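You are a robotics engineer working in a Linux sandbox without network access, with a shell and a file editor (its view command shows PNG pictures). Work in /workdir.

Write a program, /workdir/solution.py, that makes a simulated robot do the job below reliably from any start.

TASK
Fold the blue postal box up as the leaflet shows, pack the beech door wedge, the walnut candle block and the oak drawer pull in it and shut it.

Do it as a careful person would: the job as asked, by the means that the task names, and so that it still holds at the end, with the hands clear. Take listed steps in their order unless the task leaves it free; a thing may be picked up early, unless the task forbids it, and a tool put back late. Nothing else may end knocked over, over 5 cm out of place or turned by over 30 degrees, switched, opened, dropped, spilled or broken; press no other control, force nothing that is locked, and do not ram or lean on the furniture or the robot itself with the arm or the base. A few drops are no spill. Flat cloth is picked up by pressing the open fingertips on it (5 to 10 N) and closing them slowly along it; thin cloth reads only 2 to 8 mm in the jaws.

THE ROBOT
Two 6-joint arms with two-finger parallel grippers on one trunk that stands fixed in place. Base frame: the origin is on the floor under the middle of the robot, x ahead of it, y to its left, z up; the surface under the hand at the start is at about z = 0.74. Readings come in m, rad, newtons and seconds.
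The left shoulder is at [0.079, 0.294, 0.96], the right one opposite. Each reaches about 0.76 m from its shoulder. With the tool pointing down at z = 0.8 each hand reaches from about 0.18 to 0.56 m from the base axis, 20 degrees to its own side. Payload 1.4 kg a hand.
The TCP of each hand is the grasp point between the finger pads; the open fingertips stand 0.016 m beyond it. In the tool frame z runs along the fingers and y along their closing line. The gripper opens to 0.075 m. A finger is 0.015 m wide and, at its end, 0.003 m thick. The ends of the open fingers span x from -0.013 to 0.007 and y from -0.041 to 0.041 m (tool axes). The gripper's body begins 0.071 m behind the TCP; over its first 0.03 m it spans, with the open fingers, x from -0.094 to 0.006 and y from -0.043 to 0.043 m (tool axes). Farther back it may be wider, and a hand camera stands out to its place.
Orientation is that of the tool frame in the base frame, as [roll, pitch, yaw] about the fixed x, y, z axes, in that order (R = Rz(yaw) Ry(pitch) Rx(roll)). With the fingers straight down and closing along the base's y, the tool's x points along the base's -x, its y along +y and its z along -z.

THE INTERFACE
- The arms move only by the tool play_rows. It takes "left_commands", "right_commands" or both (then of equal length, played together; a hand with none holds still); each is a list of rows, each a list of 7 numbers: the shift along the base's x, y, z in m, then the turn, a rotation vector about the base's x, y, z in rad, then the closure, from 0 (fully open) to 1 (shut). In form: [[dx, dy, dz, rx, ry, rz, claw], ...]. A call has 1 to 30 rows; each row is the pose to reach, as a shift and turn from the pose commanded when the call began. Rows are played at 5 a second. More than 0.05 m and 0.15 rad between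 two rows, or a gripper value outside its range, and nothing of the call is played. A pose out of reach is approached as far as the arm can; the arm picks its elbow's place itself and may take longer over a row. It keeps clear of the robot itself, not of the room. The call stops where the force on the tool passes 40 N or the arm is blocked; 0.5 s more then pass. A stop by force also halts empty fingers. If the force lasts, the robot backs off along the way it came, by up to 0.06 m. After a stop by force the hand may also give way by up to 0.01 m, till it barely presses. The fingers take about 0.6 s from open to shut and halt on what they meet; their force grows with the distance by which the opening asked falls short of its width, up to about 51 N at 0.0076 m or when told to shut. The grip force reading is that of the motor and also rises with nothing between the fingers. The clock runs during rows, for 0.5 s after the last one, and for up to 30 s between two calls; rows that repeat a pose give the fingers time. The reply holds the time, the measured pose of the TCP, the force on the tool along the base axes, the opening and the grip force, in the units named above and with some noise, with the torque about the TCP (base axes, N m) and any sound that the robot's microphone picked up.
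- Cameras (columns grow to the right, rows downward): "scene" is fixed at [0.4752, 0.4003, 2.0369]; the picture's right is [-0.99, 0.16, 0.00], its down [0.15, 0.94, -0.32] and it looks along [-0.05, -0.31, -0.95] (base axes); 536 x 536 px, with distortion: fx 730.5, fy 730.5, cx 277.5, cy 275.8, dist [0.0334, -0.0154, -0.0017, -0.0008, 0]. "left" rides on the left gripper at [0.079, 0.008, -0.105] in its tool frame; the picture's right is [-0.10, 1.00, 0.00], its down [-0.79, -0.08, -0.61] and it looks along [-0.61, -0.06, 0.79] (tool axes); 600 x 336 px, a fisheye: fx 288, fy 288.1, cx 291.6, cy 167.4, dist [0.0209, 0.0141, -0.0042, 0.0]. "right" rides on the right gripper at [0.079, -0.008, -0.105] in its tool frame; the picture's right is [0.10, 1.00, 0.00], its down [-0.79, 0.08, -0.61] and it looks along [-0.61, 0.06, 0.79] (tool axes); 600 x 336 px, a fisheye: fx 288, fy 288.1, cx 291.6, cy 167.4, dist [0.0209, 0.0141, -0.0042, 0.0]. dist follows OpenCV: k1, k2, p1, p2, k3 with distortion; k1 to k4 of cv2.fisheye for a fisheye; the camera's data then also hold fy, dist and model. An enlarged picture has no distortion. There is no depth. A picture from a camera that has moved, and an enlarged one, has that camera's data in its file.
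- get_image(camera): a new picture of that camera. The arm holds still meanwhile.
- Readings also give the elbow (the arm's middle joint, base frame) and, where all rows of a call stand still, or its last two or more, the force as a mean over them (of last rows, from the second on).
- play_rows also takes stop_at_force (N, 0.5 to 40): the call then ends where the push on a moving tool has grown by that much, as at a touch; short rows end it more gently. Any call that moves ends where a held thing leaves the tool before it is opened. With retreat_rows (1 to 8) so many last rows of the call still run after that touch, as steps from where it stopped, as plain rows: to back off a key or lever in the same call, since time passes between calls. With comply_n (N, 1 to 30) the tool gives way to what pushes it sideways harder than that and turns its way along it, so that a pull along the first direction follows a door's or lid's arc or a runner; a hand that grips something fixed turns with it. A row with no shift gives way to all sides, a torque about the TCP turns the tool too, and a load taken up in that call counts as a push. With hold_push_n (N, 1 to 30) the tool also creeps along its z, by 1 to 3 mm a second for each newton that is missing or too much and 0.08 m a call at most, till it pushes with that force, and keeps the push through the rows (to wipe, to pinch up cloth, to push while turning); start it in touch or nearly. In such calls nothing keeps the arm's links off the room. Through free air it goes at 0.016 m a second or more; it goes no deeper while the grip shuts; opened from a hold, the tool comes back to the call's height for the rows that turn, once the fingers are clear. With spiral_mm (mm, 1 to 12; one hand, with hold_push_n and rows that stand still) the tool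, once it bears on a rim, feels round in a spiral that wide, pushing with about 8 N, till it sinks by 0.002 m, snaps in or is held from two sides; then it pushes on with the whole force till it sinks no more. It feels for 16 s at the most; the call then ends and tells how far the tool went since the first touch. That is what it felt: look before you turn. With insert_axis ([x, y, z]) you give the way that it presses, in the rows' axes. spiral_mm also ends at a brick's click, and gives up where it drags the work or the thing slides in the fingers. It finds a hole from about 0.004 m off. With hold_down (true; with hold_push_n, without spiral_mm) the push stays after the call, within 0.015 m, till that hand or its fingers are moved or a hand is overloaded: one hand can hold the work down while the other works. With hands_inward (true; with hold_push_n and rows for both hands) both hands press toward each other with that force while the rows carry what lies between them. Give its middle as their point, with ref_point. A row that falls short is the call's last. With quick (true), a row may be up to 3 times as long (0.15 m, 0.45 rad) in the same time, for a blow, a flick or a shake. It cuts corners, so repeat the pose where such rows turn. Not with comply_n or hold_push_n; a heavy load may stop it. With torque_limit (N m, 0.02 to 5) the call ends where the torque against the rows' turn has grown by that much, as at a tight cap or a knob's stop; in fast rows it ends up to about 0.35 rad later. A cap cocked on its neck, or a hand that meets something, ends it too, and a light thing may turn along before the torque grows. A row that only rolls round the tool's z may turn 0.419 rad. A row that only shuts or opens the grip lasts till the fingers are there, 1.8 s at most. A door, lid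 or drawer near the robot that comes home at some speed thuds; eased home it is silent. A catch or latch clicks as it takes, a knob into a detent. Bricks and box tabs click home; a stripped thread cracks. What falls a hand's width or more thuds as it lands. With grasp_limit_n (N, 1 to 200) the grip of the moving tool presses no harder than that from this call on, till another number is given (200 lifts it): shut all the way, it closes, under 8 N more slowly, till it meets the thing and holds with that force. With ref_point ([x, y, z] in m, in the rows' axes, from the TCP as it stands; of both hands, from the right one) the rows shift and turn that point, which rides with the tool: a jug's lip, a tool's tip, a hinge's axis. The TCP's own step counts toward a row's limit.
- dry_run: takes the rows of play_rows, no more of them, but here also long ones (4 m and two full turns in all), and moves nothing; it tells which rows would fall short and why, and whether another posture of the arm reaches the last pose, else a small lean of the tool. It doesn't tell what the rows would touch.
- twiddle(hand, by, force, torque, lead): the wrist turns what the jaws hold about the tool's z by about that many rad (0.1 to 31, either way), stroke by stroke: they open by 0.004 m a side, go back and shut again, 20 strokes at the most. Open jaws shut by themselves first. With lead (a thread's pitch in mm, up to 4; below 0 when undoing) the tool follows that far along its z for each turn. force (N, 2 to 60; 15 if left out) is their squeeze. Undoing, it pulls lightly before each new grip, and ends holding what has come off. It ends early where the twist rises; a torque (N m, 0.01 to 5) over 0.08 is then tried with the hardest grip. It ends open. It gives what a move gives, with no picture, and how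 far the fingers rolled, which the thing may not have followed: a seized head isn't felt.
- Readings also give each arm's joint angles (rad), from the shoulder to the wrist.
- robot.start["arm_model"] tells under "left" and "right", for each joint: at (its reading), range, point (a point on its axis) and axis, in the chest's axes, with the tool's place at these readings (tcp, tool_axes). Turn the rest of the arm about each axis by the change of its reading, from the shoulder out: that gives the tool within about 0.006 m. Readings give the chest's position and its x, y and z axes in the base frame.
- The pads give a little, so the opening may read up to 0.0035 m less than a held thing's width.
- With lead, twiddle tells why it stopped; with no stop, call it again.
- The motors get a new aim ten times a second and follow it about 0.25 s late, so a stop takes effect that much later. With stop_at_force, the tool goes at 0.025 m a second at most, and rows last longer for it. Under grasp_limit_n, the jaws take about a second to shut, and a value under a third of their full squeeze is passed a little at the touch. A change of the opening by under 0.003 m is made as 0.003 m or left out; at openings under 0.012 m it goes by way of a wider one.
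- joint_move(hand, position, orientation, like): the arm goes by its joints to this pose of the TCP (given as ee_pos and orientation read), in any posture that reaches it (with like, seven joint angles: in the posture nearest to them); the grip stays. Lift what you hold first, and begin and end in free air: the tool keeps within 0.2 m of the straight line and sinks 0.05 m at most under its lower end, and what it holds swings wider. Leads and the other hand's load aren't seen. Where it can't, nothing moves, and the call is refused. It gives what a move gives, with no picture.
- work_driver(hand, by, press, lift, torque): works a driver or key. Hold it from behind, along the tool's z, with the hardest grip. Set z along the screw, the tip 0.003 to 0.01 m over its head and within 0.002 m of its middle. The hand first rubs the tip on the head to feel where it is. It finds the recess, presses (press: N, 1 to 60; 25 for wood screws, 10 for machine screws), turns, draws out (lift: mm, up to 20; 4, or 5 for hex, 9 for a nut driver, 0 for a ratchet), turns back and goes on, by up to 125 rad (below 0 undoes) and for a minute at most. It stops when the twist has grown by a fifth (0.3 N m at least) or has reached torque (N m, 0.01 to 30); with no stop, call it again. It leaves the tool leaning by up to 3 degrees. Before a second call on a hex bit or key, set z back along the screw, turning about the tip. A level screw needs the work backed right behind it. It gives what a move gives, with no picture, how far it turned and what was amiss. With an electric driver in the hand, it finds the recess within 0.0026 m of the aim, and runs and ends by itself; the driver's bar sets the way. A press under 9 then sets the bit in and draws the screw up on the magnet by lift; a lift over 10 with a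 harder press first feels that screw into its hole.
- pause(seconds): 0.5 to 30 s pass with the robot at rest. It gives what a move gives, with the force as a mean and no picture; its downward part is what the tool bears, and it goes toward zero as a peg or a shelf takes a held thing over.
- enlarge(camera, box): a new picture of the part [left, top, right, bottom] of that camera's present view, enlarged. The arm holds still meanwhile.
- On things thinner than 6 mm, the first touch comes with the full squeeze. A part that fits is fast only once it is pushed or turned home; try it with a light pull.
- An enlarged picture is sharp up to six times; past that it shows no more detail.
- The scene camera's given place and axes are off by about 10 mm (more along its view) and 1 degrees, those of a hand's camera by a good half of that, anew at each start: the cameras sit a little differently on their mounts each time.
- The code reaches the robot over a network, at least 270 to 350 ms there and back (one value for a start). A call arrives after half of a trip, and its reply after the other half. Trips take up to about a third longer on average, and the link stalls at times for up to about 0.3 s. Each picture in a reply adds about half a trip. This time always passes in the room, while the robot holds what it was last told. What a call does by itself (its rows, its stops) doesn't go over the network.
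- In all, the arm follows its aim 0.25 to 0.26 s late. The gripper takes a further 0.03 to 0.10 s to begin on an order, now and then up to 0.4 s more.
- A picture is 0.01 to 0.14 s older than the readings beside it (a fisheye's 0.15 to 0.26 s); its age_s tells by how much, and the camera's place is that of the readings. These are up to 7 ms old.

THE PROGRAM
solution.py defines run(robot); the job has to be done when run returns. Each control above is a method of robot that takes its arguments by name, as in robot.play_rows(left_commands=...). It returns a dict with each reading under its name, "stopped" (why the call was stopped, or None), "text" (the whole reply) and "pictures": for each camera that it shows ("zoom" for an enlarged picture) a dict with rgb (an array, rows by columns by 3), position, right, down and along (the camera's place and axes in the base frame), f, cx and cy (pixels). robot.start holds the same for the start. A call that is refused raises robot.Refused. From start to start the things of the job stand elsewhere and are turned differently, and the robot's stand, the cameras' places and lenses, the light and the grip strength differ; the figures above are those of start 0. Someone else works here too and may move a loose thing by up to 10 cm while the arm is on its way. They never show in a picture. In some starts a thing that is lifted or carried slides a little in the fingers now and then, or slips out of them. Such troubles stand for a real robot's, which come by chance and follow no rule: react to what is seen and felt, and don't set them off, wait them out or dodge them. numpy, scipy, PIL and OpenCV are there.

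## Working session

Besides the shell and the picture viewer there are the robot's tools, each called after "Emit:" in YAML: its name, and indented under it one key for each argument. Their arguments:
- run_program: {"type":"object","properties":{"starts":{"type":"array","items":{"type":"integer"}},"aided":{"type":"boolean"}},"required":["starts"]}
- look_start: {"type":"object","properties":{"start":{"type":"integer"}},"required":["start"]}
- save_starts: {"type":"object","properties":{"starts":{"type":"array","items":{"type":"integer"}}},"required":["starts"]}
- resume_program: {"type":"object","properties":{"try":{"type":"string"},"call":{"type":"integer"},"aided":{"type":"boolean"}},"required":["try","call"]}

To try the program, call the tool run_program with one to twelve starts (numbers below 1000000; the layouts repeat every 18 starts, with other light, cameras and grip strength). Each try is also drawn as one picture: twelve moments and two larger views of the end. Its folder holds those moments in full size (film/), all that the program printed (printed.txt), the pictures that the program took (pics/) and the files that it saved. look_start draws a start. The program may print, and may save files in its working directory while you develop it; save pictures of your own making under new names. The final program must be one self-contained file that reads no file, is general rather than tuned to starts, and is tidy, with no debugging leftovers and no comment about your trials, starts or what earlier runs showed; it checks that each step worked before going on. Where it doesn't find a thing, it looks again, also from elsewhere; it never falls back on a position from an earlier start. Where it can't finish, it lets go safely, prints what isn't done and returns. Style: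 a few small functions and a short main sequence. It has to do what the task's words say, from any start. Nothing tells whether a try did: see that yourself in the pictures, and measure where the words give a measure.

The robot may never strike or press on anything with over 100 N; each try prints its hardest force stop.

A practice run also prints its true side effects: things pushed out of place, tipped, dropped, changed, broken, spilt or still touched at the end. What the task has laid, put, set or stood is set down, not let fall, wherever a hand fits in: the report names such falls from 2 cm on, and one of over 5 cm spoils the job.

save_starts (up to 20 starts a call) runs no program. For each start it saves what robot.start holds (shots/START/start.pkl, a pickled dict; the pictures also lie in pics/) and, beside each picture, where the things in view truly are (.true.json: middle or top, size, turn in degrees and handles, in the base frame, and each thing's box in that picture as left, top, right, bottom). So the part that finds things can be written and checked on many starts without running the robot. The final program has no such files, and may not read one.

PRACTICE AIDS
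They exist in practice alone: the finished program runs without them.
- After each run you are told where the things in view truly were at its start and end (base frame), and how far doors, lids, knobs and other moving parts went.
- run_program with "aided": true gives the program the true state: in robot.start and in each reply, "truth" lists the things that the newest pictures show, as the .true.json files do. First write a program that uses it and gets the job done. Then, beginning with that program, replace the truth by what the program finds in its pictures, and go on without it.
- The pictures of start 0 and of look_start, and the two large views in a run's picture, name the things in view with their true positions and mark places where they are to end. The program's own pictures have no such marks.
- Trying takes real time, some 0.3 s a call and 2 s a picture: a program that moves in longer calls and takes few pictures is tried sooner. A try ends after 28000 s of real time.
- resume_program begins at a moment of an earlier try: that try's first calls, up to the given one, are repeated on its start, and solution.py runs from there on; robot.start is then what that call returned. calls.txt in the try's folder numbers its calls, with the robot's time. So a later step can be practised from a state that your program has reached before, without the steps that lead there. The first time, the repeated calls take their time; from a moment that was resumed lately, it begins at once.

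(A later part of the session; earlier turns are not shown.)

```bash
cd /workdir; cat src/k_fold.py
```

```text
# ---------------------------------------------------------------- side walls, wings and flap

# For each kind of panel: how far it is bent (degrees), for how long (s), and at what angle it must rest at least.
FOLDS = {"side": (150, 12, 77), "ear": (165, 4, 79), "wing": (165, 5, 92), "flap": (100, 0.5, 42)}


def kind(name):
    return name.strip("+-").split()[-1]


def sprung(angle):
    """Where a crease comes to rest that was bent so far."""
    return 0.57 * (angle - rad(12))


def fold_each(bench, names, task_of, fold):
    """Folds panels till they stay up, always the one within the best reach first."""
    for _ in range(3 * len(names)):
        names = [name for name in names if bench.box.angles[name] < rad(FOLDS[kind(name)][2])]
        if not names:
            return
        tasks = [task_of(bench.box, name) for name in names]
        fold(bench, bench.plan(max(tasks, key=lambda task: bench.plan_at(bench.box.T, task).room)))
    raise Failed("a panel doesn't stay up")


class Nip:
    """The jaws stand across a crease: the inner finger pins the card, the outer one takes the panel up and over."""

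    def __init__(self, name, yaw, pitch, along):
        self.name, self.yaw, self.pitch, self.along = name, yaw, pitch, along

    def stroke(self, box, back, rolls, widths, press=0, lift=0, inward=0, height=0, squeeze=0, speed=0.05):
        """The inner finger stands so far back from the crease, and the hand rolls about its tip."""
        rolls, widths, press, lift, inward, height = np.broadcast_arrays(*map(np.atleast_1d, (rolls, widths, press, lift, inward, height)))
        none = np.zeros(len(rolls))
        R = leaning(self.yaw + none, np.pi + none, rolls) @ about(1, self.pitch)
        points = np.c_[none - back, none + self.along, CARD / 2 + height + corner_drop(R) + 0.002 * np.sin(rolls).clip(0)]
        pushes = np.c_[-inward, none, lift - press, none, -(press + lift) * widths / 2 * np.cos(rolls), none]
        return stroke(box.crease(self.name), R, points, widths, pushes, speed, -X)._replace(widths=widths - squeeze)


def nip_task(box, name):
    middle, aside = (0.225 * box.crease(name)[1, 1], 0.02) if kind(name) == "wing" else (0, 0.04)
    nips = [Nip(name, yaw, pitch, middle + along) for along in (0, aside, -aside) for yaw in (np.pi / 2, -np.pi / 2)
            for pitch in rad([0, 15, -15, 30, -30])]
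    return Task([Work([n.stroke(box, 0.025, 0, JAW, height=0.055), n.stroke(box, 0.025, rad([0, 30, 15]), [0.07, 0.06, 0.02], 28, 4, 4)],
                      None, None, abs(n.pitch) / 140, n) for n in nips], [name])


def nip_over(bench, arm, nip, back, roll):
    """Shuts the jaws on a raised panel till it is bent as far as its kind needs, and keeps it so."""
    bend, dwell, _ = FOLDS[kind(nip.name)]
    bend = rad(bend)
    last = max(back * np.cos(roll) + depth(nip.name) * np.cos(bend - roll) + 0.0015, back * np.sin(bend) / np.sin(bend - roll))
    widths = np.linspace(arm.width, min(last, arm.width), 5)[1:]
    rolls = np.interp(widths, [back, back + 0.02], [roll, roll if roll > 0.5 else roll / 2])
    bench.do(arm, nip.stroke(bench.box, back, rolls, widths, 26, inward=3, speed=0.02), grasp_limit_n=15)
    bench.hands.wait(dwell)
    bench.box.angles[nip.name] = sprung(bend)


def nip_once(bench, arm, nip):
    """Bends a panel a stage further: first by friction at its edge, then from below."""
    box, r, rest = bench.box, depth(nip.name), bench.box.angles[nip.name]
    flat, tilt = rest < rad(4), rad(-2.5)
    back = min(JAW - r * np.cos(rest) - 0.005, r + 0.004)
    grasp, inward = (bench.rng.choice([12, 15, 18]), bench.rng.choice([2, 4, 6])) if flat else (bench.rng.choice([10, 12, 15]), bench.rng.choice([1, 3, 5]))
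    log("NIP", nip.name, round(np.degrees(rest)), grasp, inward, "toward %.2f" % ((box.T @ box.crease(nip.name))[:2, 0] @ unit((arm.tip()[:3, 3] - arm.foot)[:2])), "far %.2f" % np.linalg.norm((arm.tip()[:3, 3] - arm.foot)[:2]), "pitch %.0f" % np.degrees(nip.pitch))
    edge, roll = back + r * np.cos(rest), np.arctan2(0.013, back)
    bench.expect(nip.name, 2 * rest + rad(8), rest - rad(6), rad(112))
    bench.do(arm, chain(nip.stroke(box, back, tilt, JAW, height=[0.012, 0.005]),
                        nip.stroke(box, back, tilt, JAW, [3, 10, 21], [-1, -3, -3]),
                        nip.stroke(box, back, tilt, edge, 26, -3 * flat, np.linspace(0, inward, 4), squeeze=0.008)),
             grasp_limit_n=int(grasp))
    if rest < rad(45):
        back = np.clip(arm.width + 0.001 - r * np.cos(rest), back - 0.008, back)
        rolls = np.linspace(0, 5.8 * r if flat else rad(30), 4)
        widths = back * np.cos(rolls) + r * np.cos(np.arcsin(np.minimum(np.sin(rest) + back / r * np.sin(rolls), 0.8)))
        bench.do(arm, nip.stroke(box, back, rolls, widths, 29, [2, 5, 4, 4], inward, squeeze=0.011, speed=0.03))
        roll = rolls[-1]
    if rest > rad(25):
        nip_over(bench, arm, nip, back, roll)
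    widths = np.minimum(arm.width + np.array([0.005, 0.03, JAW, JAW]), JAW)
    bench.do(arm, chain(nip.stroke(box, back, roll * np.array([1, 1, 0.5, 0]), widths, [24, 15, 10, 2]),
                        nip.stroke(box, back, 0, JAW, height=[0.004, 0.025])))
    bench.look(arm)


def nip_up(bench, plan):
    """Raises a panel with one hand, till it stays up."""
    arm, nip = plan.arm, plan.work.how
    bench.begin(plan)
    for _ in range(7):
        if bench.box.angles[nip.name] < rad(FOLDS[kind(nip.name)][2]):
            nip_once(bench, arm, nip)
    bench.hands.line(arm, [raised(arm.tip(arm.goal), 0.035)], grasp_limit_n=200)


# ---------------------------------------------------------------- the ears

class Ear:
    """The jaws stand astride an ear and turn with it about its crease, up to the angle last."""

    def __init__(self, name, flip, lean, last):
        self.name, self.flip, self.lean, self.last = name, flip, lean, last

    def stroke(self, box, angles, width, height=0.032):
        frame = box.folded({"side" + self.name[-1]: np.pi / 2}).crease(self.name)
        out = arc(1, angles) @ frame[:3, :3].T
        yaw = azimuth(out * self.flip)
        points = frame[:3, 3] * [1, 1, 0] + (0.039 + 0.005 * self.flip) * out + np.multiply.outer(height + 0 * yaw, Z)
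        return Stroke(pose(upright(yaw) @ about(1, -(heading(yaw) @ self.lean)), points), width + 0 * yaw, wrench(0 * points), 0.07)


def ear_task(box, name):
    side, end = 1 if name[-1] == "+" else -1, 1 if name[0] == "b" else -1
    holds = presses([[u, v, CARD] for u, v in ((-0.03 * side, -0.04 * end), (0, -0.11 * end), (0.05, -0.17), (-0.05, -0.17),
                                               (0.06, 0.18), (-0.06, 0.18), (0.06, 0.27), (-0.06, 0.27))])
    start, until = box.angles[name], rad(FOLDS["ear"][0])
    ears = [Ear(name, flip, lean, last) for last in (until, rad(125), rad(95)) if last > min(1.75 * start + 0.3, until - 0.01)
            for flip in (1, -1) for lean in (0 * X, 0.3 * X, -0.3 * X, 0.3 * Y, -0.3 * Y)]
    return Task([Work([ear.stroke(box, [start] * 2, 0.03, np.array([0.075, 0.032])), ear.stroke(box, np.linspace(start, ear.last, 7), 0.004),
                       ear.stroke(box, sprung(ear.last), 0.02, 0.075)], holds, -10 * Z,
                      0.012 * (ear.last < until) + 0.004 * (until - ear.last) + 0.005 * np.linalg.norm(ear.lean), ear) for ear in ears],
                [name], [{name: angle} for angle in rad([45, 90, 135])])


def fold_ear(bench, plan):
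    arm, ear = plan.arm, plan.work.how
    bench.begin(plan)
    box, start, rest = bench.box, bench.box.angles[ear.name], sprung(ear.last)
    bench.expect(ear.name, rest, start - rad(6), rad(112))
    bench.do(arm, ear.stroke(box, [start] * 2, 0.03, np.array([0.05, 0.032])))
    bench.hands.grip(arm, 0.0035)
    bench.do(arm, ear.stroke(box, np.linspace(start, ear.last, 12), 0.0035))
    bench.hands.wait(FOLDS["ear"][1])
    bench.do(arm, chain(ear.stroke(box, np.linspace(ear.last, rest, 6), np.linspace(0.008, 0.016, 6)), ear.stroke(box, rest, 0.02, 0.075)))
    bench.end(plan)


# ---------------------------------------------------------------- raising the front wall

class Pad:
    """The pad of the outer finger at the far edge of the front wall's panels, in the frame of that wall's crease."""
    r, lift, press, until = 0.1068, 2.6, 12, rad(80)

    def __init__(self, R, along):
        self.R, self.along = R, along * Y

    def stroke(self, box, points, pushes=(0, 0, 0), speed=0.06):
        return stroke(box.crease("front"), self.R, points + self.along + corner_drop(self.R) * Z, 0.04, pushes, speed, X)

    def beside(self, *heights):
        return (self.r + 0.007) * X + np.outer(np.array(heights) - CARD / 2, Z)

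    def lifting(self, box):
        """Lands beside the flat panels, presses on their edge and takes it up by friction."""
        up = rad([2, 10, 25, 45])
        pushes = arc(-self.press * np.array([1, 1, 0.7, 0.4]), 0.9 * up) + arc(self.lift * np.array([0.3, 0.8, 1, 1]), 0.9 * up + np.pi / 2)
        return [self.stroke(box, self.beside(0.015, 0.004, 0, 0), np.outer([0, 0, -3, -4], Z), 0.05),
                self.stroke(box, self.beside(0, 0, 0) - 0.007 * X, [[-4, 0, -3], [-8, 0, -3], [-self.press, 0, -2]], 0.02),
                self.stroke(box, arc(self.r - 0.003, up) - CARD / 2 * Z, pushes, 0.04), self.stroke(box, self.beside(0.04))]

    def entering(self, box):
        """Gets under the raised edge."""
        return [self.stroke(box, self.beside(0.03, 0.003, 0.001), speed=0.06),
                self.stroke(box, self.beside(0.001, 0.001) - 0.007 * X, np.outer([-2, -self.lift - 1], X), 0.03)]

    def behind(self, angles):
        """Where the pad's end is with the wall at these angles."""
        angles = np.atleast_1d(angles)
        high = ramp(angles, rad(60), rad(90))
        sink = (1 - high) * np.interp(angles, rad([0, 10, 60]), [0, 0.006, 0.009])
        return arc(self.r - 0.009 * high, angles) + arc(CARD / 2, angles - np.pi / 2) - np.outer(sink, Z)

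    def bending(self, box, angles, offset=0):
        angles = np.atleast_1d(angles)
        inward, onward = np.interp(angles, rad([10, 30, 55, 75]), [1.3, 1, 0.4, 0]), np.interp(angles, rad([35, 80]), [1.1, 0.7])
        return self.stroke(box, self.behind(angles) + offset, self.lift * (arc(-inward, angles) + arc(onward, angles + np.pi / 2)))

    def leaving(self, box):
        back = self.behind(np.linspace(self.until, 0.5 * self.until, 5) - rad(10))
        return self.stroke(box, np.vstack([back, back[-1] * X + (self.r + 0.025) * Z]), speed=0.08)


def front_task(box):
    frame, works = box.crease("front"), []
    for along in (0, 0.018, -0.018):
        holds = presses(apply(frame, [[-back, along + aside, CARD / 2] for back in (0.085, 0.11) for aside in (0, 0.018, -0.018)]))
        for yaw in (np.pi / 2, -np.pi / 2):
            for pitch in rad([0, 15, -15, 30, -30]):
                pad = Pad(leaning(yaw, 0, rad(5)) @ about(1, pitch), along)
                strokes = [pad.stroke(box, pad.beside(0.05)), pad.lifting(box)[2], pad.bending(box, rad([60, 80])), pad.leaving(box)]
                works.append(Work(strokes, holds, 0.6 * pad.press * frame[:3, 0] - 20 * Z, abs(pitch) / 140, pad))
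    return Task(works, family("front"), [{"front": angle} for angle in rad([45, 60, 80])])


def break_front(bench, arm, pad):
    """Breaks the front wall's crease, so that a fingertip fits under the far edge."""
    for _ in range(5):
        if bench.box.angles["front"] > rad(5):
            return
        bench.expect("front", rad(10), rad(-2), rad(25))
        for s in pad.lifting(bench.box):
            bench.do(arm, s, hold=20)
        bench.look(arm)
    raise Failed("the front wall doesn't come up")


def raise_front(bench):
    """Bends the front wall up till it stays well off the table."""
    if bench.box.angles["front"] > rad(25):
        return
    plan = bench.plan(front_task(bench.box))
    arm, pad = plan.arm, plan.work.how
    bench.begin(plan)
    break_front(bench, arm, pad)
    offset, angle = np.zeros(3), bench.box.angles["front"]
    bench.expect("front", sprung(pad.until), rad(-2), rad(55))
    for s in pad.entering(bench.box):
        bench.do(arm, s, hold=HOLD)
    while angle < pad.until:
        angle = min(angle + rad(19), pad.until)
        bench.do(arm, pad.bending(bench.box, angle, offset), hold=HOLD)
        offset += 0.5 * (pad.behind(angle)[0] - bench.place(arm, "front", 1)) * [1, 0, 1]
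    bench.do(arm, pad.leaving(bench.box), hold=10)
    bench.end(plan)
    if bench.box.angles["front"] < rad(25):
        raise Failed("the front wall doesn't stay up")


# ---------------------------------------------------------------- rolling the inner wall over the ears

ROLLED = {name: rad(angle) for name, angle in (("front", 90), ("rim", 77), ("inner", 102), ("side+", 88), ("side-", 88),
                                               ("front ear+", 90), ("front ear-", 90))}


class Roller:
    """The inner finger, which raises the front wall and rolls its top over the ears; the outer one backs the wall."""

    def __init__(self, R):
        self.R = R

    def stroke(self, box, points, widths=0.045, pushes=(0, 0, 0), speed=0.06, side=-X):
        return stroke(box.crease("front"), self.R, points + corner_drop(self.R) * Z, widths, pushes, speed, side)

    def centred(self, box, points, widths, pushes=(0, 0, 0), speed=0.06):
        return self.stroke(box, np.array(points), widths, pushes, speed, 0 * X)

    def on_top(self, bends, front=np.pi / 2):
        """Where the finger is with the inner wall turned so far from the front wall."""
        bends = np.atleast_1d(bends)
        back = np.outer(np.interp(bends, rad([60, 120]), [0.003, 0]), X)
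        return arc(0.0508, front) + arc(0.0069, front + bends / 2) + arc(0.031, front + bends) + arc(CARD / 2, front + bends - np.pi / 2) + back

    def raising(self, box):
        """Comes down behind the wall and pushes it upright."""
        front, bend = box.angles["front"], box.angles["rim"] + box.angles["inner"]
        angles = np.linspace(front, np.pi / 2, 4)
        if bend < rad(25):
            points, start = arc(0.107, angles) + [0.006, 0, -0.018], [[0.014, 0, 0.038], [0.014, 0, 0]]
        else:
            points, start = self.on_top(bend + 0 * angles, angles), [[0.025, 0, 0.04], [0.018, 0, 0.004]]
        return self.stroke(box, np.vstack([points[0] + start, points]), pushes=np.vstack([0 * X, 0 * X, arc(1.5, angles + np.pi / 2)]))

    def rolling(self, box, bends, offset=0):
        bends = np.atleast_1d(bends)
        points = self.on_top(bends)
        pushes = arc(-np.interp(bends, rad([30, 70]), [7, 5]), bends) - np.outer(np.interp(bends, rad([0, 50]), [3, 0]), Z)
        pushes[:, 0] = np.minimum(pushes[:, 0], 0)
        widths = np.interp(bends, rad([95, 115]), [0.012, 0.002]) - points[:, 0]
        return self.stroke(box, points + offset, np.where(bends < rad(80), 0.05, widths), pushes)

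    def pinching(self, box):
        """Slides down the doubled wall and lets go slowly, so that the tabs drop into the mouths of their slots."""
        high, low = [-0.0035, 0, 0.02], [-0.0035, 0, 0.008]
        return [self.centred(box, [high] * 2, 0.004), self.centred(box, [high, low, low], 0.008, -8 * Z, 0.03),
                self.centred(box, [low] * 2, 0.0115), self.centred(box, [low] * 2, 0.015)]

    def pressing(self, box, along, force):
        top = np.array([-0.006, along, 0.054])
        return self.centred(box, top + np.outer([0.012, 0, 0, 0, 0, 0.012], Z), 0.003, np.outer([0, 2, force, force, 0, 0], -Z))


def roll_task(box):
    holds = presses([[u, v, CARD] for v in (0.05, 0.11, 0.18, 0.26) for u in (0, 0.02, -0.02)])
    rollers = [Roller(upright(yaw) @ about(1, pitch)) for yaw in (np.pi / 2, -np.pi / 2) for pitch in rad([0, 15, -15, 30, -30])]
    return Task([Work([roller.raising(box), roller.rolling(box, rad([10, 60, 100, 175]))], holds, np.array([0, -4.2, -HOLD]),
                      abs(roller.R[2, 0]) / 140, roller) for roller in rollers],
                family("front"), [{"front": a, "rim": b, "inner": b} for a, b in rad([[45, 0], [90, 0], [90, 25], [90, 50]])])


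def roll_over(bench, arm, roller):
    """Turns the inner wall down over the ears and pinches it upright."""
    box, bends = bench.box, rad(np.arange(181))
    offset, bend = np.zeros(3), box.angles["rim"] + box.angles["inner"]
    bench.do(arm, roller.raising(box), hold=HOLD)
    bench.guesses = [ROLLED] + [{"front": f, "rim": b, "inner": b} for f in rad(np.arange(36, 62, 3)) for b in rad(np.arange(0, 58, 3))]
    for _ in range(14):
        goal = min(bend + rad(25), rad(160))
        bench.do(arm, roller.rolling(box, goal, offset), hold=HOLD)
        place = bench.place(arm, "front", -1) * [1, 0, 1]
        offset += 0.5 * (roller.on_top(goal)[0] - place)
        bend = bends[np.linalg.norm(roller.on_top(bends) - place, axis=1).argmin()]
        log("   bend", np.degrees(bend), "offset", offset * 1e3)
        if bend > rad(135):
            break
    bench.hands.grip(arm, 0.004)
    for s in roller.pinching(box):
        bench.do(arm, s, hold=10)
    wall = bench.place(arm, "front")
    bench.do(arm, roller.centred(box, [wall, wall * [1, 1, 0] + 0.075 * Z], 0.018), hold=10)
    bench.box = box.folded({name: ROLLED[name] for name in ("front", "rim", "inner")})
    bench.look(arm)


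def roll_front(bench):
    """Rolls the front wall's top over the ears, and presses on it till both tabs have clicked home."""
    plan = bench.plan(roll_task(bench.box))
    arm, roller = plan.arm, plan.work.how
    bench.begin(plan)
    if bench.box.angles["front"] < rad(80):
        bench.hands.clicks = 0
        roll_over(bench, arm, roller)
    for along, force in ((0, 16), (0.045, 24), (-0.045, 24), (0, 30)):
        if bench.hands.clicks < 2 and bench.box.angles["front"] > rad(80):
            bench.do(arm, roller.pressing(bench.box, along, force), hold=10)
    bench.end(plan)
    if bench.hands.clicks < 2:
        raise Failed("the inner wall's tabs don't click home")
```

```bash
cd /workdir; cat src/l_pack.py src/m_lid.py
```

```text
# ---------------------------------------------------------------- packing

GRIP_AT = {"beech": (-0.015, -0.032, 0.005), "walnut": (0, 0.012, -0.012), "oak": (0, 0.028, -0.028)}
TOPS = {"beech": [(-0.03, 0, 0.026), (0, 0, 0.019), (0.03, 0, 0.011)], "walnut": [(0, 0, 0.025)],
        "oak": [(0, 0, 0.028), (0.028, 0, 0.028), (-0.028, 0, 0.028)]}
SLOTS = {"oak": (-0.051, -0.002), "beech": (0.044, -0.002), "walnut": (-0.006, 0.035)}      # in the box, or mirrored
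ROOM = np.array([[-0.07, -0.062], [0.07, 0.074]])       # the part of the floor that the wings and the flap leave free
Carry = namedtuple("Carry", "room arm grip mirror slot")


def item_turns(name):
    return np.arange(0, 2 * np.pi, np.pi / 2 if name == "walnut" else np.pi)


def item_grips(name):
    """Poses of the fingertips in an item's frame, and what speaks against each."""
    grips, costs = [], []
    for yaw, along, pitch, roll in product(item_turns(name), GRIP_AT[name], rad(np.arange(-50, 51, 10)), rad([0, 10, -10])):
        R = about(2, yaw) @ about(0, roll) @ about(1, pitch) @ upright(0.0)
        at = along * (heading(yaw) if name == "walnut" else X) + R[:, 2] * [0.012, 0.012, 0]
        grips.append(pose(R, at + (0.004 + corner_drop(R) + 0.02 * abs(roll)) * Z))
        costs.append(0.006 * pitch ** 2 + 0.03 * abs(roll) + 0.1 * abs(along - GRIP_AT[name][0]))
    return np.array(grips), np.array(costs)


def jaws_for(bench, name):
    """The opening with which the fingers go down beside an item: narrower in the box."""
    return min(SIZES[name][1] + (0.012 if in_box(bench, bench.items[name]) else 0.026), JAW)


def in_box(bench, T):
    return (np.abs(apply(inv(bench.box.T), T[:3, 3])[:2]) < 0.085).all()


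def best_carry(bench, name, box):
    """The arm, the grip and the item's place in a box that leave the most room."""
    T, (grips, costs) = bench.items[name], item_grips(name)
    contents = [grown(item_block(other, box.T @ at), -0.006) for other, at in bench.packed.items()]
    things, panels, best = bench.things(name) + contents, box.blocks(), Carry(-1, None, None, None, None)
    for arm in bench.hands.arms:
        def room(poses, width):
            return elbow_room(arm, np.array(poses), width, 0 * Z, things, panels)[3].min(0)
        picking = np.minimum(room([raised(T @ grips, height) for height in (0, 0.05, 0.08)], jaws_for(bench, name)), 0.01)
        able = np.argsort(costs - picking)[:120]
        for mirror, yaw in product(bench.mirrors, item_turns(name)):
            slot = pose(about(2, yaw + np.pi / 2), [mirror * SLOTS[name][0], SLOTS[name][1], CARD])
            down = box.T @ slot @ grips[able]
            score = np.minimum(picking[able], room([down, raised(down, 0.07)], SIZES[name][1] + 0.008)) - costs[able]
            if score.max() > best.room:
                best = Carry(score.max(), arm, grips[able[score.argmax()]], mirror, slot)
    return best


def refit(bench, name, views, span=(0.018, 0.018, 0.3)):
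    """Finds an item more exactly near its known place; tells whether it is there."""
    T, matches = fit_item(views, name, place_of(bench.items[name]), span)
    log("refit", name, (place_of(T) - place_of(bench.items[name])) * [1e3, 1e3, 57], np.round(matches, 2))
    if max(matches) > 0.4:
        bench.items[name] = raised(T, CARD * in_box(bench, T))
    return max(matches) > 0.4


def close_view(bench, name):
    return bench.scene_view(apply(bench.items[name], 2 * item_corners(name)))


def lies_in_box(bench, name):
    """Looks for an item all over the box's floor."""
    view = bench.scene_view(apply(bench.box.T, bench.box.corners(["floor", "side+", "side-"])))
    T, (match,) = fit_item([view], name, place_of(bench.box.T), [0.078, 0.078, np.pi], bench.contents())
    log("in box", name, match)
    if match > 0.5 and in_box(bench, T):
        bench.items[name] = raised(T, CARD)
    return name in bench.items


def find_item(bench, name):
    """Looks for an item where it was, then in the box and over the whole table, at last with the hands' cameras."""
    if name in bench.items and refit(bench, name, [close_view(bench, name)]):
        return
    bench.items.pop(name, None)
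    bench.stand_by()
    if lies_in_box(bench, name) or spot(bench, name, bench.scene_view()):
        return
    for arm, yaw in product(bench.hands.arms, (np.pi, 0.0)):
        T = pose(leaning(yaw, np.pi, 0.4), [0.48, 0.6 * arm.foot[1], TABLE + 0.2])
        bench.travel({arm: T, bench.hands.other(arm): standby(bench.hands.other(arm))})
        if spot(bench, name, bench.hand_view(arm)):
            return
    raise Failed(f"the {name} piece isn't to be seen")


def holds_item(arm):
    return arm.width > 0.012


def pick_up(bench, name, carry):
    """Takes an item from where a close look shows it; tells whether the hand has it."""
    hands, arm, before = bench.hands, carry.arm, bench.items[name]
    bench.travel({arm: raised(before @ carry.grip, 0.06), hands.other(arm): standby(hands.other(arm))}, {arm: jaws_for(bench, name)})
    if not refit(bench, name, [bench.hand_view(arm), close_view(bench, name)]):
        return False
    T = bench.items[name] @ carry.grip
    hands.line(arm, [raised(T, 0.035), raised(T, 0.01), T], 0.07)
    hands.grip(arm, 0, grasp_limit_n=35)
    hands.line(arm, [raised(T, 0.08)], 0.1)
    log("  held", arm.width * 1e3)
    return holds_item(arm)


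def set_down(bench, arm, T):
    """Lowers what the hand holds till it stands, and lets go."""
    hands = bench.hands
    hands.line(arm, [raised(T, 0.034)], 0.08)
    hands.settle(arm, raised(T, 0.034), 0.0015, 2)
    hands.line(arm, [raised(T, 0.004), raised(T, -0.004)], 0.05)
    hands.grip(arm, arm.width + 0.011, grasp_limit_n=200)
    hands.line(arm, [raised(T, 0.07)], 0.1)


def put_in(bench, name, carry):
    """Carries the item in the hand to its place in the box."""
    arm, came_from = carry.arm, bench.items.pop(name)
    ends = np.outer([-1, 1], X) * (SIZES[name][0] / 2 - 0.015) + 0.014 * Z
    arm.load = np.c_[apply(inv(carry.grip), np.linspace(*ends, 4)), np.full(4, 0.02)]
    try:
        bench.travel({arm: raised(bench.box.T @ carry.slot @ carry.grip, 0.07)})
        bench.look(arm)
        if holds_item(arm):
            set_down(bench, arm, bench.box.T @ carry.slot @ carry.grip)
            bench.items[name], bench.mirrors = bench.box.T @ carry.slot, [carry.mirror]
    except Failed:
        bench.travel({arm: raised(came_from @ carry.grip, 0.08)})
        set_down(bench, arm, came_from @ carry.grip)
        raise
    finally:
        arm.load = Arm.load


def draw_near(bench, name):
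    """Presses a fingertip on an item that lies too far off, and slides it nearer."""
    hands, T = bench.hands, bench.items[name]
    things, panels = bench.things(name), bench.box.blocks()
    shifts = np.array([far * heading(way) for far in (0.04, 0.08, 0.12, 0.16, 0.2) for way in rad(np.arange(90, 271, 15))])
    ways = apply(T, item_corners(name)) + np.multiply.outer(np.linspace(0, 1, 7), shifts)[:, :, None]
    clear = gaps((ways, 0), things + panels).min(-1)
    free = (clear >= np.minimum(clear[0], np.linspace(0, 0.03, 7)[:, None]) - 0.001).all(0) & (inside(bench.table, ways[-1]).min(-1) > 0)
    far = np.min([np.linalg.norm((T[:3, 3] + shifts - arm.foot)[:, :2], axis=1) for arm in hands.arms], 0)
    shift = shifts[np.argmin(np.maximum(far, 0.48) + 0.1 * np.linalg.norm(shifts, axis=1) + ~free)]
    R = leaning(*rad(list(product(range(0, 360, 20), range(120, 241, 15), (20, 35, 45, 52, 58, 63)))).T)
    downs = pose(R[:, None], apply(T, TOPS[name]) + corner_drop(R)[:, None, None] * Z).reshape(-1, 4, 4)
    rooms = np.array([elbow_room(arm, np.stack([raised(downs, 0.04), downs, pose(p=shift) @ downs]), 0, -5 * Z, things, panels)[3].min(0)
                      for arm in hands.arms])
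    side, best = np.unravel_index((np.minimum(rooms, 0.01) - 0.005 * downs[:, 2, 2] - 0.002 * bench.rng.random(rooms.shape)).argmax(), rooms.shape)
    log("draw", name, shift, rooms[side, best], np.round(downs[best, :3, 2], 2))
    if rooms[side, best] < -0.006:
        raise Failed(f"the {name} piece is out of reach")
    arm, down = hands.arms[side], downs[best]
    bench.travel({arm: raised(down, 0.04), hands.other(arm): standby(hands.other(arm))}, {arm: 0})
    if refit(bench, name, [bench.hand_view(arm), close_view(bench, name)]):
        down = bench.items[name] @ inv(T) @ down
        hands.line(arm, [raised(down, 0.006), down, down, down], 0.06, push=np.outer([0, -1, -4, -5], Z))
        hands.line(arm, [down, pose(p=shift) @ down], 0.06, push=2 * unit(shift) - 5 * Z)
        hands.line(arm, [arm.tip(), raised(arm.tip(), 0.06)], 0.1)
        bench.items[name] = pose(p=shift) @ bench.items[name]


def make_reachable(bench, name, room):
    """Slides the box to where a hand can take an item to it, or else draws the item nearer."""
    places, costs = bench.places()
    for k in np.argsort(costs + 0.004 * bench.rng.random(len(costs)))[:200:8]:
        if best_carry(bench, name, Box(places[k], bench.box.angles)).room > max(room + 0.003, -0.002):
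            return slide(bench, places[k])
    draw_near(bench, name)


def pack(bench, name):
    """Puts an item in the box; if it slips on the way or comes to lie badly, it is taken anew."""
    for _ in range(8):
        find_item(bench, name)
        T = inv(bench.box.T) @ bench.items[name]
        corners = apply(T, item_corners(name))[:, :2]
        if (corners > ROOM[0]).all() and (corners < ROOM[1]).all():
            bench.packed[name] = T
            del bench.items[name]
            return
        carry = best_carry(bench, name, bench.box)
        log("carry", name, carry.room, carry.arm.side, carry.mirror, np.round(carry.grip[:3, 3] * 1e3), np.round(carry.grip[:3, 2], 2))
        if carry.room < -0.005:
            make_reachable(bench, name, carry.room)
        elif pick_up(bench, name, carry):
            put_in(bench, name, carry)
    raise Failed(f"the {name} piece doesn't get into the box")


def pack_all(bench):
    for name in SLOTS:
        if name not in bench.packed:
            pack(bench, name)


# ---------------------------------------------------------------- the back wall and the lid

SHUT = {"back": rad(88), "lid": rad(93), "flap": rad(86), "wing+": rad(92), "wing-": rad(92)}


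class Closer:
    """The hand that takes the lid over, leaning back; places are those of its front finger, from the back wall's crease."""

    def __init__(self, yaw, pitch, along):
        self.R, self.along, self.cost = leaning(yaw, 0, rad(31)) @ about(1, pitch), along, abs(pitch) / 150 + abs(along) / 30

    def stroke(self, box, points, widths=0, pushes=(0, 0, 0)):
        return stroke(box.crease("back"), self.R, np.array(points) + self.along * Y + corner_drop(self.R) * Z, widths, pushes, 0.07, -X)

    def lifting(self, box, angles, width, back=0, pull=0):
        """The jaws stand astride the flap and take the lid's end up."""
        angles, back = np.broadcast_arrays(np.atleast_1d(angles), back)
        R = about(1, -0.6 * angles) @ self.R
        points = arc(0.204, angles, self.along) - R[:, :, 2] * (0.018 + back[:, None])
        return stroke(box.crease("back"), R, points, width, arc(pull, angles + 0.6), 0.08)

    def freeing(self, box):
        return self.lifting(box, rad(32), 0.036, [0, 0, 0, 0.045])

    def raising(self, box):
        """From behind the lid's end to the back wall, which it pushes upright."""
        points = np.array([[235, 0, 75], [200, 0, 70], [150, 0, 110], [95, 0, 150], [45, 0, 150], [20, 0, 100], [3, 0, 45], [3, 0, 45]]) / 1e3
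        return self.stroke(box, points, 0, np.outer([0, 0, 1, 1, 1.5, 2.5, 4, 4], -X))

    def leaving(self, box):
        return self.stroke(box, np.array([[30, 0, 70], [80, 0, 120], [150, 0, 140], [175, 0, 165]]) / 1e3)

    def pushing(self, box, angles, offset=0):
        """Behind the lid, with the back wall and the lid together bent so far."""
        angles = np.atleast_1d(angles)
        r = np.interp(angles, rad([45, 75, 100, 135, 145, 180]), [0.158, 0.138, 0.135, 0.074, 0.061, 0.058])
        points = arc(0.051, np.minimum(angles, np.pi / 2)) + arc(r, angles) + arc(0.004, angles - np.pi / 2)
        return self.stroke(box, points - np.outer(np.interp(angles, rad([45, 75]), [0.018, 0]), Z) + offset,
                           np.interp(angles, rad([100, 135]), [0, 0.073]), arc(np.interp(angles, rad([110, 135]), [1.5, 0]), angles + np.pi / 2))

    def on_lid(self, box, x, z, pushes=(0, 0, 0)):
        """The front finger is on the lid, and the other one behind the back wall."""
        return self.stroke(box, [x, 0, z], 0.073, pushes)


CLOSERS = [Closer(*how) for how in product((np.pi / 2, -np.pi / 2), rad([0, 15, -15, 30, -30]), (0, 0.03, -0.03))]


def back_task(box):
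    holds = presses([[u, v, CARD] for v in (0.02, -0.01) for u in (0, 0.025, -0.025)])
    start = box.angles["back"]
    return Task([Work([c.lifting(box, start, 0.036, 0.05), c.lifting(box, [start, rad(35), rad(68)], 0.02), c.freeing(box),
                       c.raising(box), c.leaving(box)], holds, -HOLD * Z, c.cost, c) for c in CLOSERS], family("back"), [{"back": a} for a in rad([30, 60, 90])], 0.003)


def raise_back(bench):
    """Takes the lid's end up by the flap, then pushes the back wall upright."""
    plan = bench.plan(back_task(bench.box))
    arm, closer = plan.arm, plan.work.how
    bench.begin(plan)
    box, start = bench.box, bench.box.angles["back"]
    bench.expect("back", rad(32), rad(-2), rad(50))
    bench.do(arm, closer.lifting(box, start, 0.036, [0.025, 0]), hold=HOLD)
    bench.hands.grip(arm, 0)
    bench.do(arm, closer.lifting(box, np.linspace(start, rad(68), 8)[1:], 0, pull=2), hold=HOLD)
    bench.do(arm, closer.lifting(box, rad([60, 50, 40, 32]), 0), hold=HOLD)
    bench.do(arm, closer.freeing(box), hold=HOLD)
    bench.look(arm)
    if bench.box.angles["back"] < rad(22):
        raise Failed("the back wall doesn't come up")
    bench.expect("back", rad(40), rad(20), rad(60))
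    bench.do(arm, closer.raising(bench.box), hold=HOLD)
    bench.do(arm, closer.leaving(bench.box), hold=HOLD)
    bench.end(plan)


def tucking(box, R, along, x, z, push=0):
    """The upper finger of the hand that leans out over the front wall, in the frame of that wall's crease."""
    return stroke(box.crease("front"), R, np.array([x, along, z]) + corner_drop(R) * Z, 0.01, -push * X, 0.08, -X)


def shut_task(box):
    turns = [leaning(yaw, 0, lean) @ about(1, pitch) for lean, pitch, yaw in product(rad([40, 32]), rad([0, 15, -15, 30, -30]), rad([90, -90]))]
    holds = np.array([tucking(box, R, along, -0.006, 0.0535).poses[0] for along in (0, 0.025, -0.025) for R in turns])
    return Task([Work([c.pushing(box, box.angles["back"] + box.angles["lid"], [0.04, 0, 0]), c.pushing(box, rad([75, 100, 120, 135, 156, 180]))],
                      holds, -HOLD * Z, c.cost, c) for c in CLOSERS],
                family("back"), [{"back": a, "lid": b} for a, b in rad([[60, 0], [90, 0], [90, 22], [90, 45]])], 0.003)


def lower_lid(bench, plan, tuck):
    """Takes the lid over till the flap hangs just before the front wall; gives how much higher the hand has to aim."""
    box, arm, closer, tucker = bench.box, plan.arm, plan.work.how, bench.hands.other(plan.arm)
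    start = box.angles["back"] + box.angles["lid"]
    for angles in np.array_split(np.linspace(start, rad(135), 10), 4):
        bench.do(arm, closer.pushing(box, angles), hold=HOLD)
    offset = np.zeros(3)
    for k, point in enumerate(np.array([[-47, 0, 96], [-48, 0, 86], [-50, 0, 81.5]]) / 1e3):
        if k == 1:
            bench.do(tucker, chain(tuck(-0.006, 0.0535), tuck(-0.003, 0.06), tuck(0.03, 0.075), tuck(0.045, 0.095)))
        bench.do(arm, closer.on_lid(box, *(point + offset)[::2]), hold=HOLD * (k == 0))
        offset += 0.7 * (point - bench.place(arm, "back", -1)) * [1, 0, 1]
    return offset[2]


def tuck_flap(bench, plan, tuck, offset):
    """One hand pushes the flap in behind the front wall, while the other one presses the lid down."""
    box, arm, closer, tucker = bench.box, plan.arm, plan.work.how, bench.hands.other(plan.arm)
    for x, z, push in ((0.01, 0.093, 1), (-0.005, 0.085, 3), (-0.013, 0.083, 3.5), (-0.014, 0.083, 4)):
        bench.do_both({tucker: tuck(x, z, push), arm: closer.on_lid(box, -0.061, 0.0815 + offset, -X)})
        offset += 0.6 * (0.0815 - bench.place(arm, "back", -1)[2])
    for low, z, press in ((0.072, 0.077, 1), (0.061, 0.072, 2), (0.061, 0.066, 5), (0.061, 0.063, 8), (0.061, 0.063, 11)):
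        bench.do_both({tucker: tuck(-0.013, low, 4), arm: closer.on_lid(box, -0.061, z + offset, -X - press * Z)})
        if bench.place(arm, "back", -1)[2] < 0.066:
            break
    bench.do_both({tucker: tuck(0.01, 0.08), arm: closer.on_lid(box, -0.059, 0.063 + offset, -X - press * Z)})
    bench.do(tucker, tuck(0.04, 0.11))
    bench.do(arm, closer.on_lid(box, -0.059, 0.054, -14 * Z))
    bench.hands.wait(5)
    bench.do(arm, chain(closer.on_lid(box, -0.055, 0.065), closer.on_lid(box, -0.02, 0.13)))


def shut_lid(bench):
    plan = bench.plan(shut_task(bench.box))
    bench.begin(plan, 0.01)
    hold = inv(bench.box.crease("front")) @ plan.hold
    tuck = partial(tucking, bench.box, hold[:3, :3], hold[1, 3])
    bench.guesses = [SHUT] + [{"back": a, "lid": b} for a in rad(np.arange(40, 68, 2)) for b in rad(np.arange(30, 60, 2.5))]
    tuck_flap(bench, plan, tuck, lower_lid(bench, plan, tuck))
    bench.box = bench.box.folded({name: SHUT[name] for name in ("back", "lid")})
    bench.look(bench.hands.other(plan.arm))
    if bench.box.angles["back"] + bench.box.angles["lid"] < rad(172):
        raise Failed("the lid doesn't stay shut")
```

```bash
cd /workdir; cat src/dev.py; cat my/g.sh my/p.sh; cat my/off.py | head -80
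```

```text
# ---------------------------------------------------------------- DEV
import pickle, time, os, traceback
np.set_printoptions(precision=3, suppress=True, linewidth=220)
_DEV = dict(calls=0, t=0.0, truth={}, last=None, G=None, seen=set(), help=True, dump=True, notes=True, t0=time.time())
def log(*a):
    line = f"[{_DEV['calls']} {_DEV['t']:.0f}s] " + " ".join(f"{x:.3f}" if isinstance(x, float) else str(x) for x in a)
    with open("log.txt", "a") as f: f.write(line + "\n")
_NAMES = {'right side':'side+','left side':'side-','right front ear':'front ear+','left front ear':'front ear-','right back ear':'back ear+','left back ear':'back ear-',
 'front wall':'front','wall top':'rim','inner wall':'inner','back wall':'back','lid':'lid','lid flap':'flap','right lid wing':'wing+','left lid wing':'wing-'}
class Spy:
    def __init__(s, robot):
        s.r = robot; s.start = robot.start; s.Refused = robot.Refused; s.note(robot.start)
    def note(s, r):
        _DEV['t'] = r.get('t', _DEV['t']); _DEV['last'] = {k: v for k, v in r.items() if k != 'pictures'}
        _DEV['seen'] = set()
        for t in r.get('truth') or []:
            n = t['name'].replace('blue postal box ', ''); n = _NAMES.get(n, n); _DEV['truth'][n] = t; _DEV['seen'].add(n)
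    def __getattr__(s, n):
        def f(**k):
            try: r = getattr(s.r, n)(**k)
            except s.Refused as e: _DEV['calls'] += 1; log('REFUSED', n, e); raise
            _DEV['calls'] += 1; s.note(r)
            ex = [l for l in r['text'].split('\n') if not l.startswith(('left', 'right', 't:', 'taken', 'chest', 'stops so')) or 'short' in l]
            if any(ex) and n not in ('enlarge', 'get_image'): log('TEXT', ex)
            if n == 'joint_move': log('joint_move', k['hand'])
            return r
        return f
def tr(*names):
    T = _DEV['truth']; b = T.get('blue postal box')
    if not b: return ''
    now = {n: round(T[n]['now']) for n in PANELS if n in T}; now['box'] = (*np.round(np.array(b['centre'][:2])*1e3).astype(int).tolist(), b['yaw'], b['tilt'])
    old = _DEV.get('told', {}) if not names else {}; _DEV['told'] = now
    return " ".join(f"{n.replace(' ear','E')}={v}{'' if n in _DEV['seen'] or n == 'box' else '?'}" for n, v in now.items() if v != old.get(n, 0))
def true_box():
    T = _DEV['truth']; b = T['blue postal box']
    ang = {n: rad(T[n]['now']) for n in PANELS if n in T}
    x0 = np.r_[b['centre'][:2], rad(b['yaw'])]
    m = Box(np.eye(4), ang); P = [np.zeros(2)]; Q = [b['centre'][:2]]
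    for n in PANELS:
        if n in T and n in _DEV['seen'] and 'pivot' in T[n] and n[:4] != 'wing' and 'ear' not in n and abs(m.crease(n)[2,3]) < .003:
            P.append(m.crease(n)[:2, 3]); Q.append(T[n]['pivot'][:2])
    P = np.c_[np.array(P), np.zeros(len(P))]
    x = least_squares(lambda x: np.r_[(apply(flat_pose(*x), P)[:, :2] - Q).ravel(), (x[2]-x0[2])*.05], x0).x
    return Box(flat_pose(*x), ang)
def true_items():
    G = np.eye(4) if _DEV['G'] is None else _DEV['G']
    return {n.split()[0]: G @ flat_pose(*t['centre'][:2], rad(t['yaw'])) for n, t in _DEV['truth'].items() if n.split()[0] in SIZES}
def keep(name, B):
    r = B.hands.robot; B.hands.robot = None
    pickle.dump((_DEV, B, {c: r.start['pictures'][c] for c in r.start['pictures']}), open(f"ck_{name}.pkl", "wb")); B.hands.robot = r
    log("CHECKPOINT", name, "call", _DEV['calls'], 'real %.0f' % (time.time() - _DEV['t0']), tr(1))
class _U(pickle.Unpickler):
    def find_class(s, m, n):
        return globals()[n] if n in globals() and isinstance(globals()[n], type) and not m.startswith(('numpy', 'scipy')) else super().find_class(m, n)
def load(path, robot):
    d, B, pics = _U(open(path, "rb")).load(); _DEV.update({k: v for k, v in d.items() if k not in ('help', 'dump', 'notes', 't0')})
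    B.hands.robot = Spy(robot); B.hands.robot.start = dict(robot.start, pictures=pics)
    return B
def publish():
    import sys, types
    m = types.ModuleType(Arm.__module__); m.__dict__.update(globals()); sys.modules[Arm.__module__] = m
def describe(plan):
    if plan.arm is None: return ''
    d=lambda T: "p%s cam %.0f lean %.0f to %.0f" % (np.round(T[:3,3]*1e3), np.degrees(azimuth(T[:3,0])), np.degrees(np.arccos(-T[2,2])), np.degrees(azimuth(-T[:3,2])))
    return plan.arm.side + ' ' + d(plan.work.strokes[0].poses[0]) + ('' if plan.hold is None else ' HOLD ' + d(plan.hold))
def _note(B, arm, s):
    p = apply(inv(B.box.T), arm.tip()[:3, 3])
    F = inv(B.box.T) @ arm.tip(arm.q - .12 * (arm.aim - arm.q), arm.way)
    if _DEV['notes']: log('  at', np.round(p*1e3).astype(int), 'off', np.round((p - s.poses[-1][:3, 3])*1e3).astype(int), 'flex', np.round((F[:3, 3] - s.poses[-1][:3, 3])*1e3).astype(int),
        np.round(np.degrees(turn_of(F[:3, :3] @ s.poses[-1][:3, :3].T))).astype(int), 'F', np.round(arm.force @ B.box.T[:3, :3]).astype(int), 'w%.0f' % (arm.width*1e3), tr())
_do, _both, _look, _track, _fit_item, _slide, _calibrate = Bench.do, Bench.do_both, Bench.look, track, fit_item, slide, calibrate
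def do_(B, arm, s, **k):
    r = _do(B, arm, s, **k); _note(B, arm, s); return r
def both_(B, strokes):
    _both(B, strokes)
    for arm, s in strokes.items(): _note(B, arm, s)
def raw(v): return (v.picture, v.T, v.doubt)
def truth_now():
    if 'blue postal box' not in _DEV['truth'] or _DEV['G'] is None: return None
    b = true_box(); return Box(_DEV['G'] @ b.T, b.angles)
def track(views, box, guesses):
    t = time.process_time(); r = _track(views, box, guesses)
    _DEV['tracked'] = ([raw(v) for v in views], box, guesses, r, time.process_time() - t); return r
def look_(B, arm=None):
    _DEV['seen_any'] = set(); prior = B.box
    try: moved = _look(B, arm)
    finally:
        T = truth_now(); views, box, guesses, (got, share), secs = _DEV.pop('tracked')
        if _DEV['dump']: pickle.dump((views, box, guesses, T, _DEV['seen'], got, share), open('look_%04d.pkl' % _DEV['calls'], 'wb'))
    if T is None:
        log('look share %.2f moved %.0f' % (share, moved*1e3), ' '.join('%s=%.0f' % (n.replace(' ear','E'), np.degrees(a)) for n, a in B.box.angles.items() if abs(a - _DEV.get('shown', {}).get(n, 0)) > rad(2))); _DEV['shown'] = dict(B.box.angles)
        return moved
    e = place_of(inv(T.T) @ B.box.T); bad = {n: np.degrees(B.box.angles[n] - T.angles[n]) for n in NAMES[1:] if n in _DEV['seen']}
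    far = np.abs(e * [1, 1, .1]).max() > .005 or any(abs(v) > (20 if n in ('rim', 'inner') else 8) for n, v in bad.items())
    log('LOOK' if far else 'look', 'share %.2f %.1fs moved %.0f err %.1f %.1f %.1f' % (share, secs, moved*1e3, e[0]*1e3, e[1]*1e3, np.degrees(e[2])),
        ' '.join('%s%+.0f' % (n.replace(' ear','E')+':', v) for n, v in bad.items() if abs(v) > (8 if n in ('rim', 'inner') else 2.5)), '|', tr())
    if far and _DEV['help']:
        B.box = Box(T.T, B.box.angles | {n: T.angles[n] for n in bad})
        moved = np.abs(apply(inv(prior.T) @ T.T, prior.corners()) - prior.corners()).max()
    return moved
def fit_item(views, name, middle, span, taken=()):
    r = _fit_item(views, name, middle, span, taken); T = true_items().get(name)
    if _DEV['G'] is not None and (len(views) > 1 or views[0].picture['f'] > 1000):
        if _DEV['dump']: pickle.dump(([raw(v) for v in views], name, middle, span, taken, T, r), open('item_%04d.pkl' % _DEV['calls'], 'wb'))
        if T is not None: log('   item err', name, np.round(place_of(inv(T) @ r[0]) * [1e3, 1e3, 57.3]), [(t['centre'][2], t.get('tilt')) for n, t in _DEV['truth'].items() if n.startswith(name)])
    return r
_fit_arms = fit_arms
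def fit_arms(tours, blank):
    if _DEV['dump']: pickle.dump((tours, blank), open('tours_%04d.pkl' % _DEV['calls'], 'wb'))
    return _fit_arms(tours, blank)
def slide(B, goal):
    log('SLIDE from', place_of(B.box.T) * [1, 1, 57.3], 'to', place_of(goal) * [1, 1, 57.3]); _DEV['slides'] = _DEV.get('slides', 0) + 1
    _slide(B, goal); log('slid', place_of(inv(goal) @ B.box.T) * [1e3, 1e3, 57.3])
Bench.do, Bench.do_both, Bench.look = do_, both_, look_
_print = print
def print(*a): log('PRINT', *a)
def steps(B, first, last=99):
    for k, (what, step) in list(enumerate(STEPS))[first:last + 1]:
        log('STEP', k, what)
        if not attempt(B, step): log('FAILED', what); return False
        if k == 0 and 'blue postal box' in _DEV['truth']:
            _DEV['G'] = B.box.T @ inv(true_box().T); log('G', place_of(inv(true_box().T) @ B.box.T) * [1e3, 1e3, 57.3], {n: np.round(place_of(inv(true_items().get(n, T)) @ T) * [1e3, 1e3, 57.3]) for n, T in B.items.items()})
        keep(str(k), B)
    if last > 8: B.let_go(); B.hands.picture('scene'); log('DONE', tr(1))
    return True
def run(robot):
    publish()
    try: main(robot)
    except Exception: log(traceback.format_exc()); _print(traceback.format_exc()[-400:])
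def why(arm, T, width, push, things, panels):
    q, margin = arm.solve(T); aim = q + arm.strain(q, push)
    balls, aimed = arm_balls(arm, q, width), arm_balls(arm, aim, width)
    lim = np.minimum(q - arm.range[:, 0], arm.range[:, 1] - q)
    parts = dict(joint=(np.minimum.reduce([margin, arm.margin(aim), 2.25 - q[..., 2]]) - .03) / 10, card=np.minimum(gaps(balls, panels), over_table(balls))[..., TIPS:].min(-1) + .004,
        things=gaps(balls, things).min(-1) - .008, chest=gaps(aimed, [CHEST]).min(-1) - .008, give=(0.135 - np.linalg.norm(aimed[0][..., 0, :] - balls[0][..., 0, :], axis=-1)) / 2)
    k = min(parts, key=lambda k: parts[k].min()); i = parts[k].argmin()
    return '%s %.0f@%d%s' % (k, parts[k].min() * 1e3, i, ' j%d' % (lim[i].argmin() + 1 if lim[i].min() < .2 else 0) if k == 'joint' else '')
def whys(B, task, T=None, top=6):
    box = Box(B.box.T if T is None else T, B.box.angles); poses, widths, pushes = joined(task.works); out = []
    for arm in B.hands.arms:
        for k, w in enumerate(task.works):
            out.append((why(arm, box.T @ poses[k], widths[k], wrench(pushes[k], box.T[:3, :3]), B.things(), box.blocks(set(PANELS) - set(task.moving))), arm.side[0], k))
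    return sorted(out, key=lambda o: -float(o[0].split()[1].split('@')[0]))[:top]
#!/bin/bash
# usage: g.sh nruns pattern [width] [tail]
for d in $(ls -d /workdir/runs/* | sort | tail -$1); do echo "== $(basename $d)"; grep -E "$2" $d/log.txt | sed -e 's/np.float64//g; s/array//g; s/  */ /g; s/\[ /[/g' | cut -c1-${3:-200} | tail -${4:-60}; done
#!/bin/bash
# usage: p.sh dir from to [width] [exclude]
awk -v a=$2 -v b=$3 '{c=substr($1,2)+0} c>=a && c<=b' /workdir/runs/$1/log.txt | grep -Ev "${5:-route|joint_move}" | sed -e 's/np.float64//g; s/array//g; s/  */ /g; s/\[ /[/g; s/ [0-9]*s\]/]/; s/\.0, 0)/)/; s/the force on the tool passed its limit at/force/; s/(the readings.*//; s/share //' | cut -c1-${4:-170}
"""offline: exec the sources, then a snippet"""
import os,sys,numpy as np
os.makedirs('/tmp/mock',exist_ok=True); os.chdir('/tmp/mock')
import glob
src=''.join(open(f).read() for f in sorted(glob.glob('/workdir/src/[a-z]_*.py')))+open('/workdir/src/dev.py').read()+open('/workdir/my/vv.py').read()+open('/workdir/my/mock.py').read()
open('/tmp/mock/all.py','w').write(src)
G={'__name__':'<run_path>'}; exec(compile(src,'/tmp/mock/all.py','exec'),G)
G['print']=print; G['log']=lambda *a:print(*[('%.3f'%x if isinstance(x,float) else x) for x in a]); G['publish']()
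exec(compile(open('/workdir/'+sys.argv[1]).read() if len(sys.argv)>1 else sys.stdin.read(),'snip','exec'),G)
```

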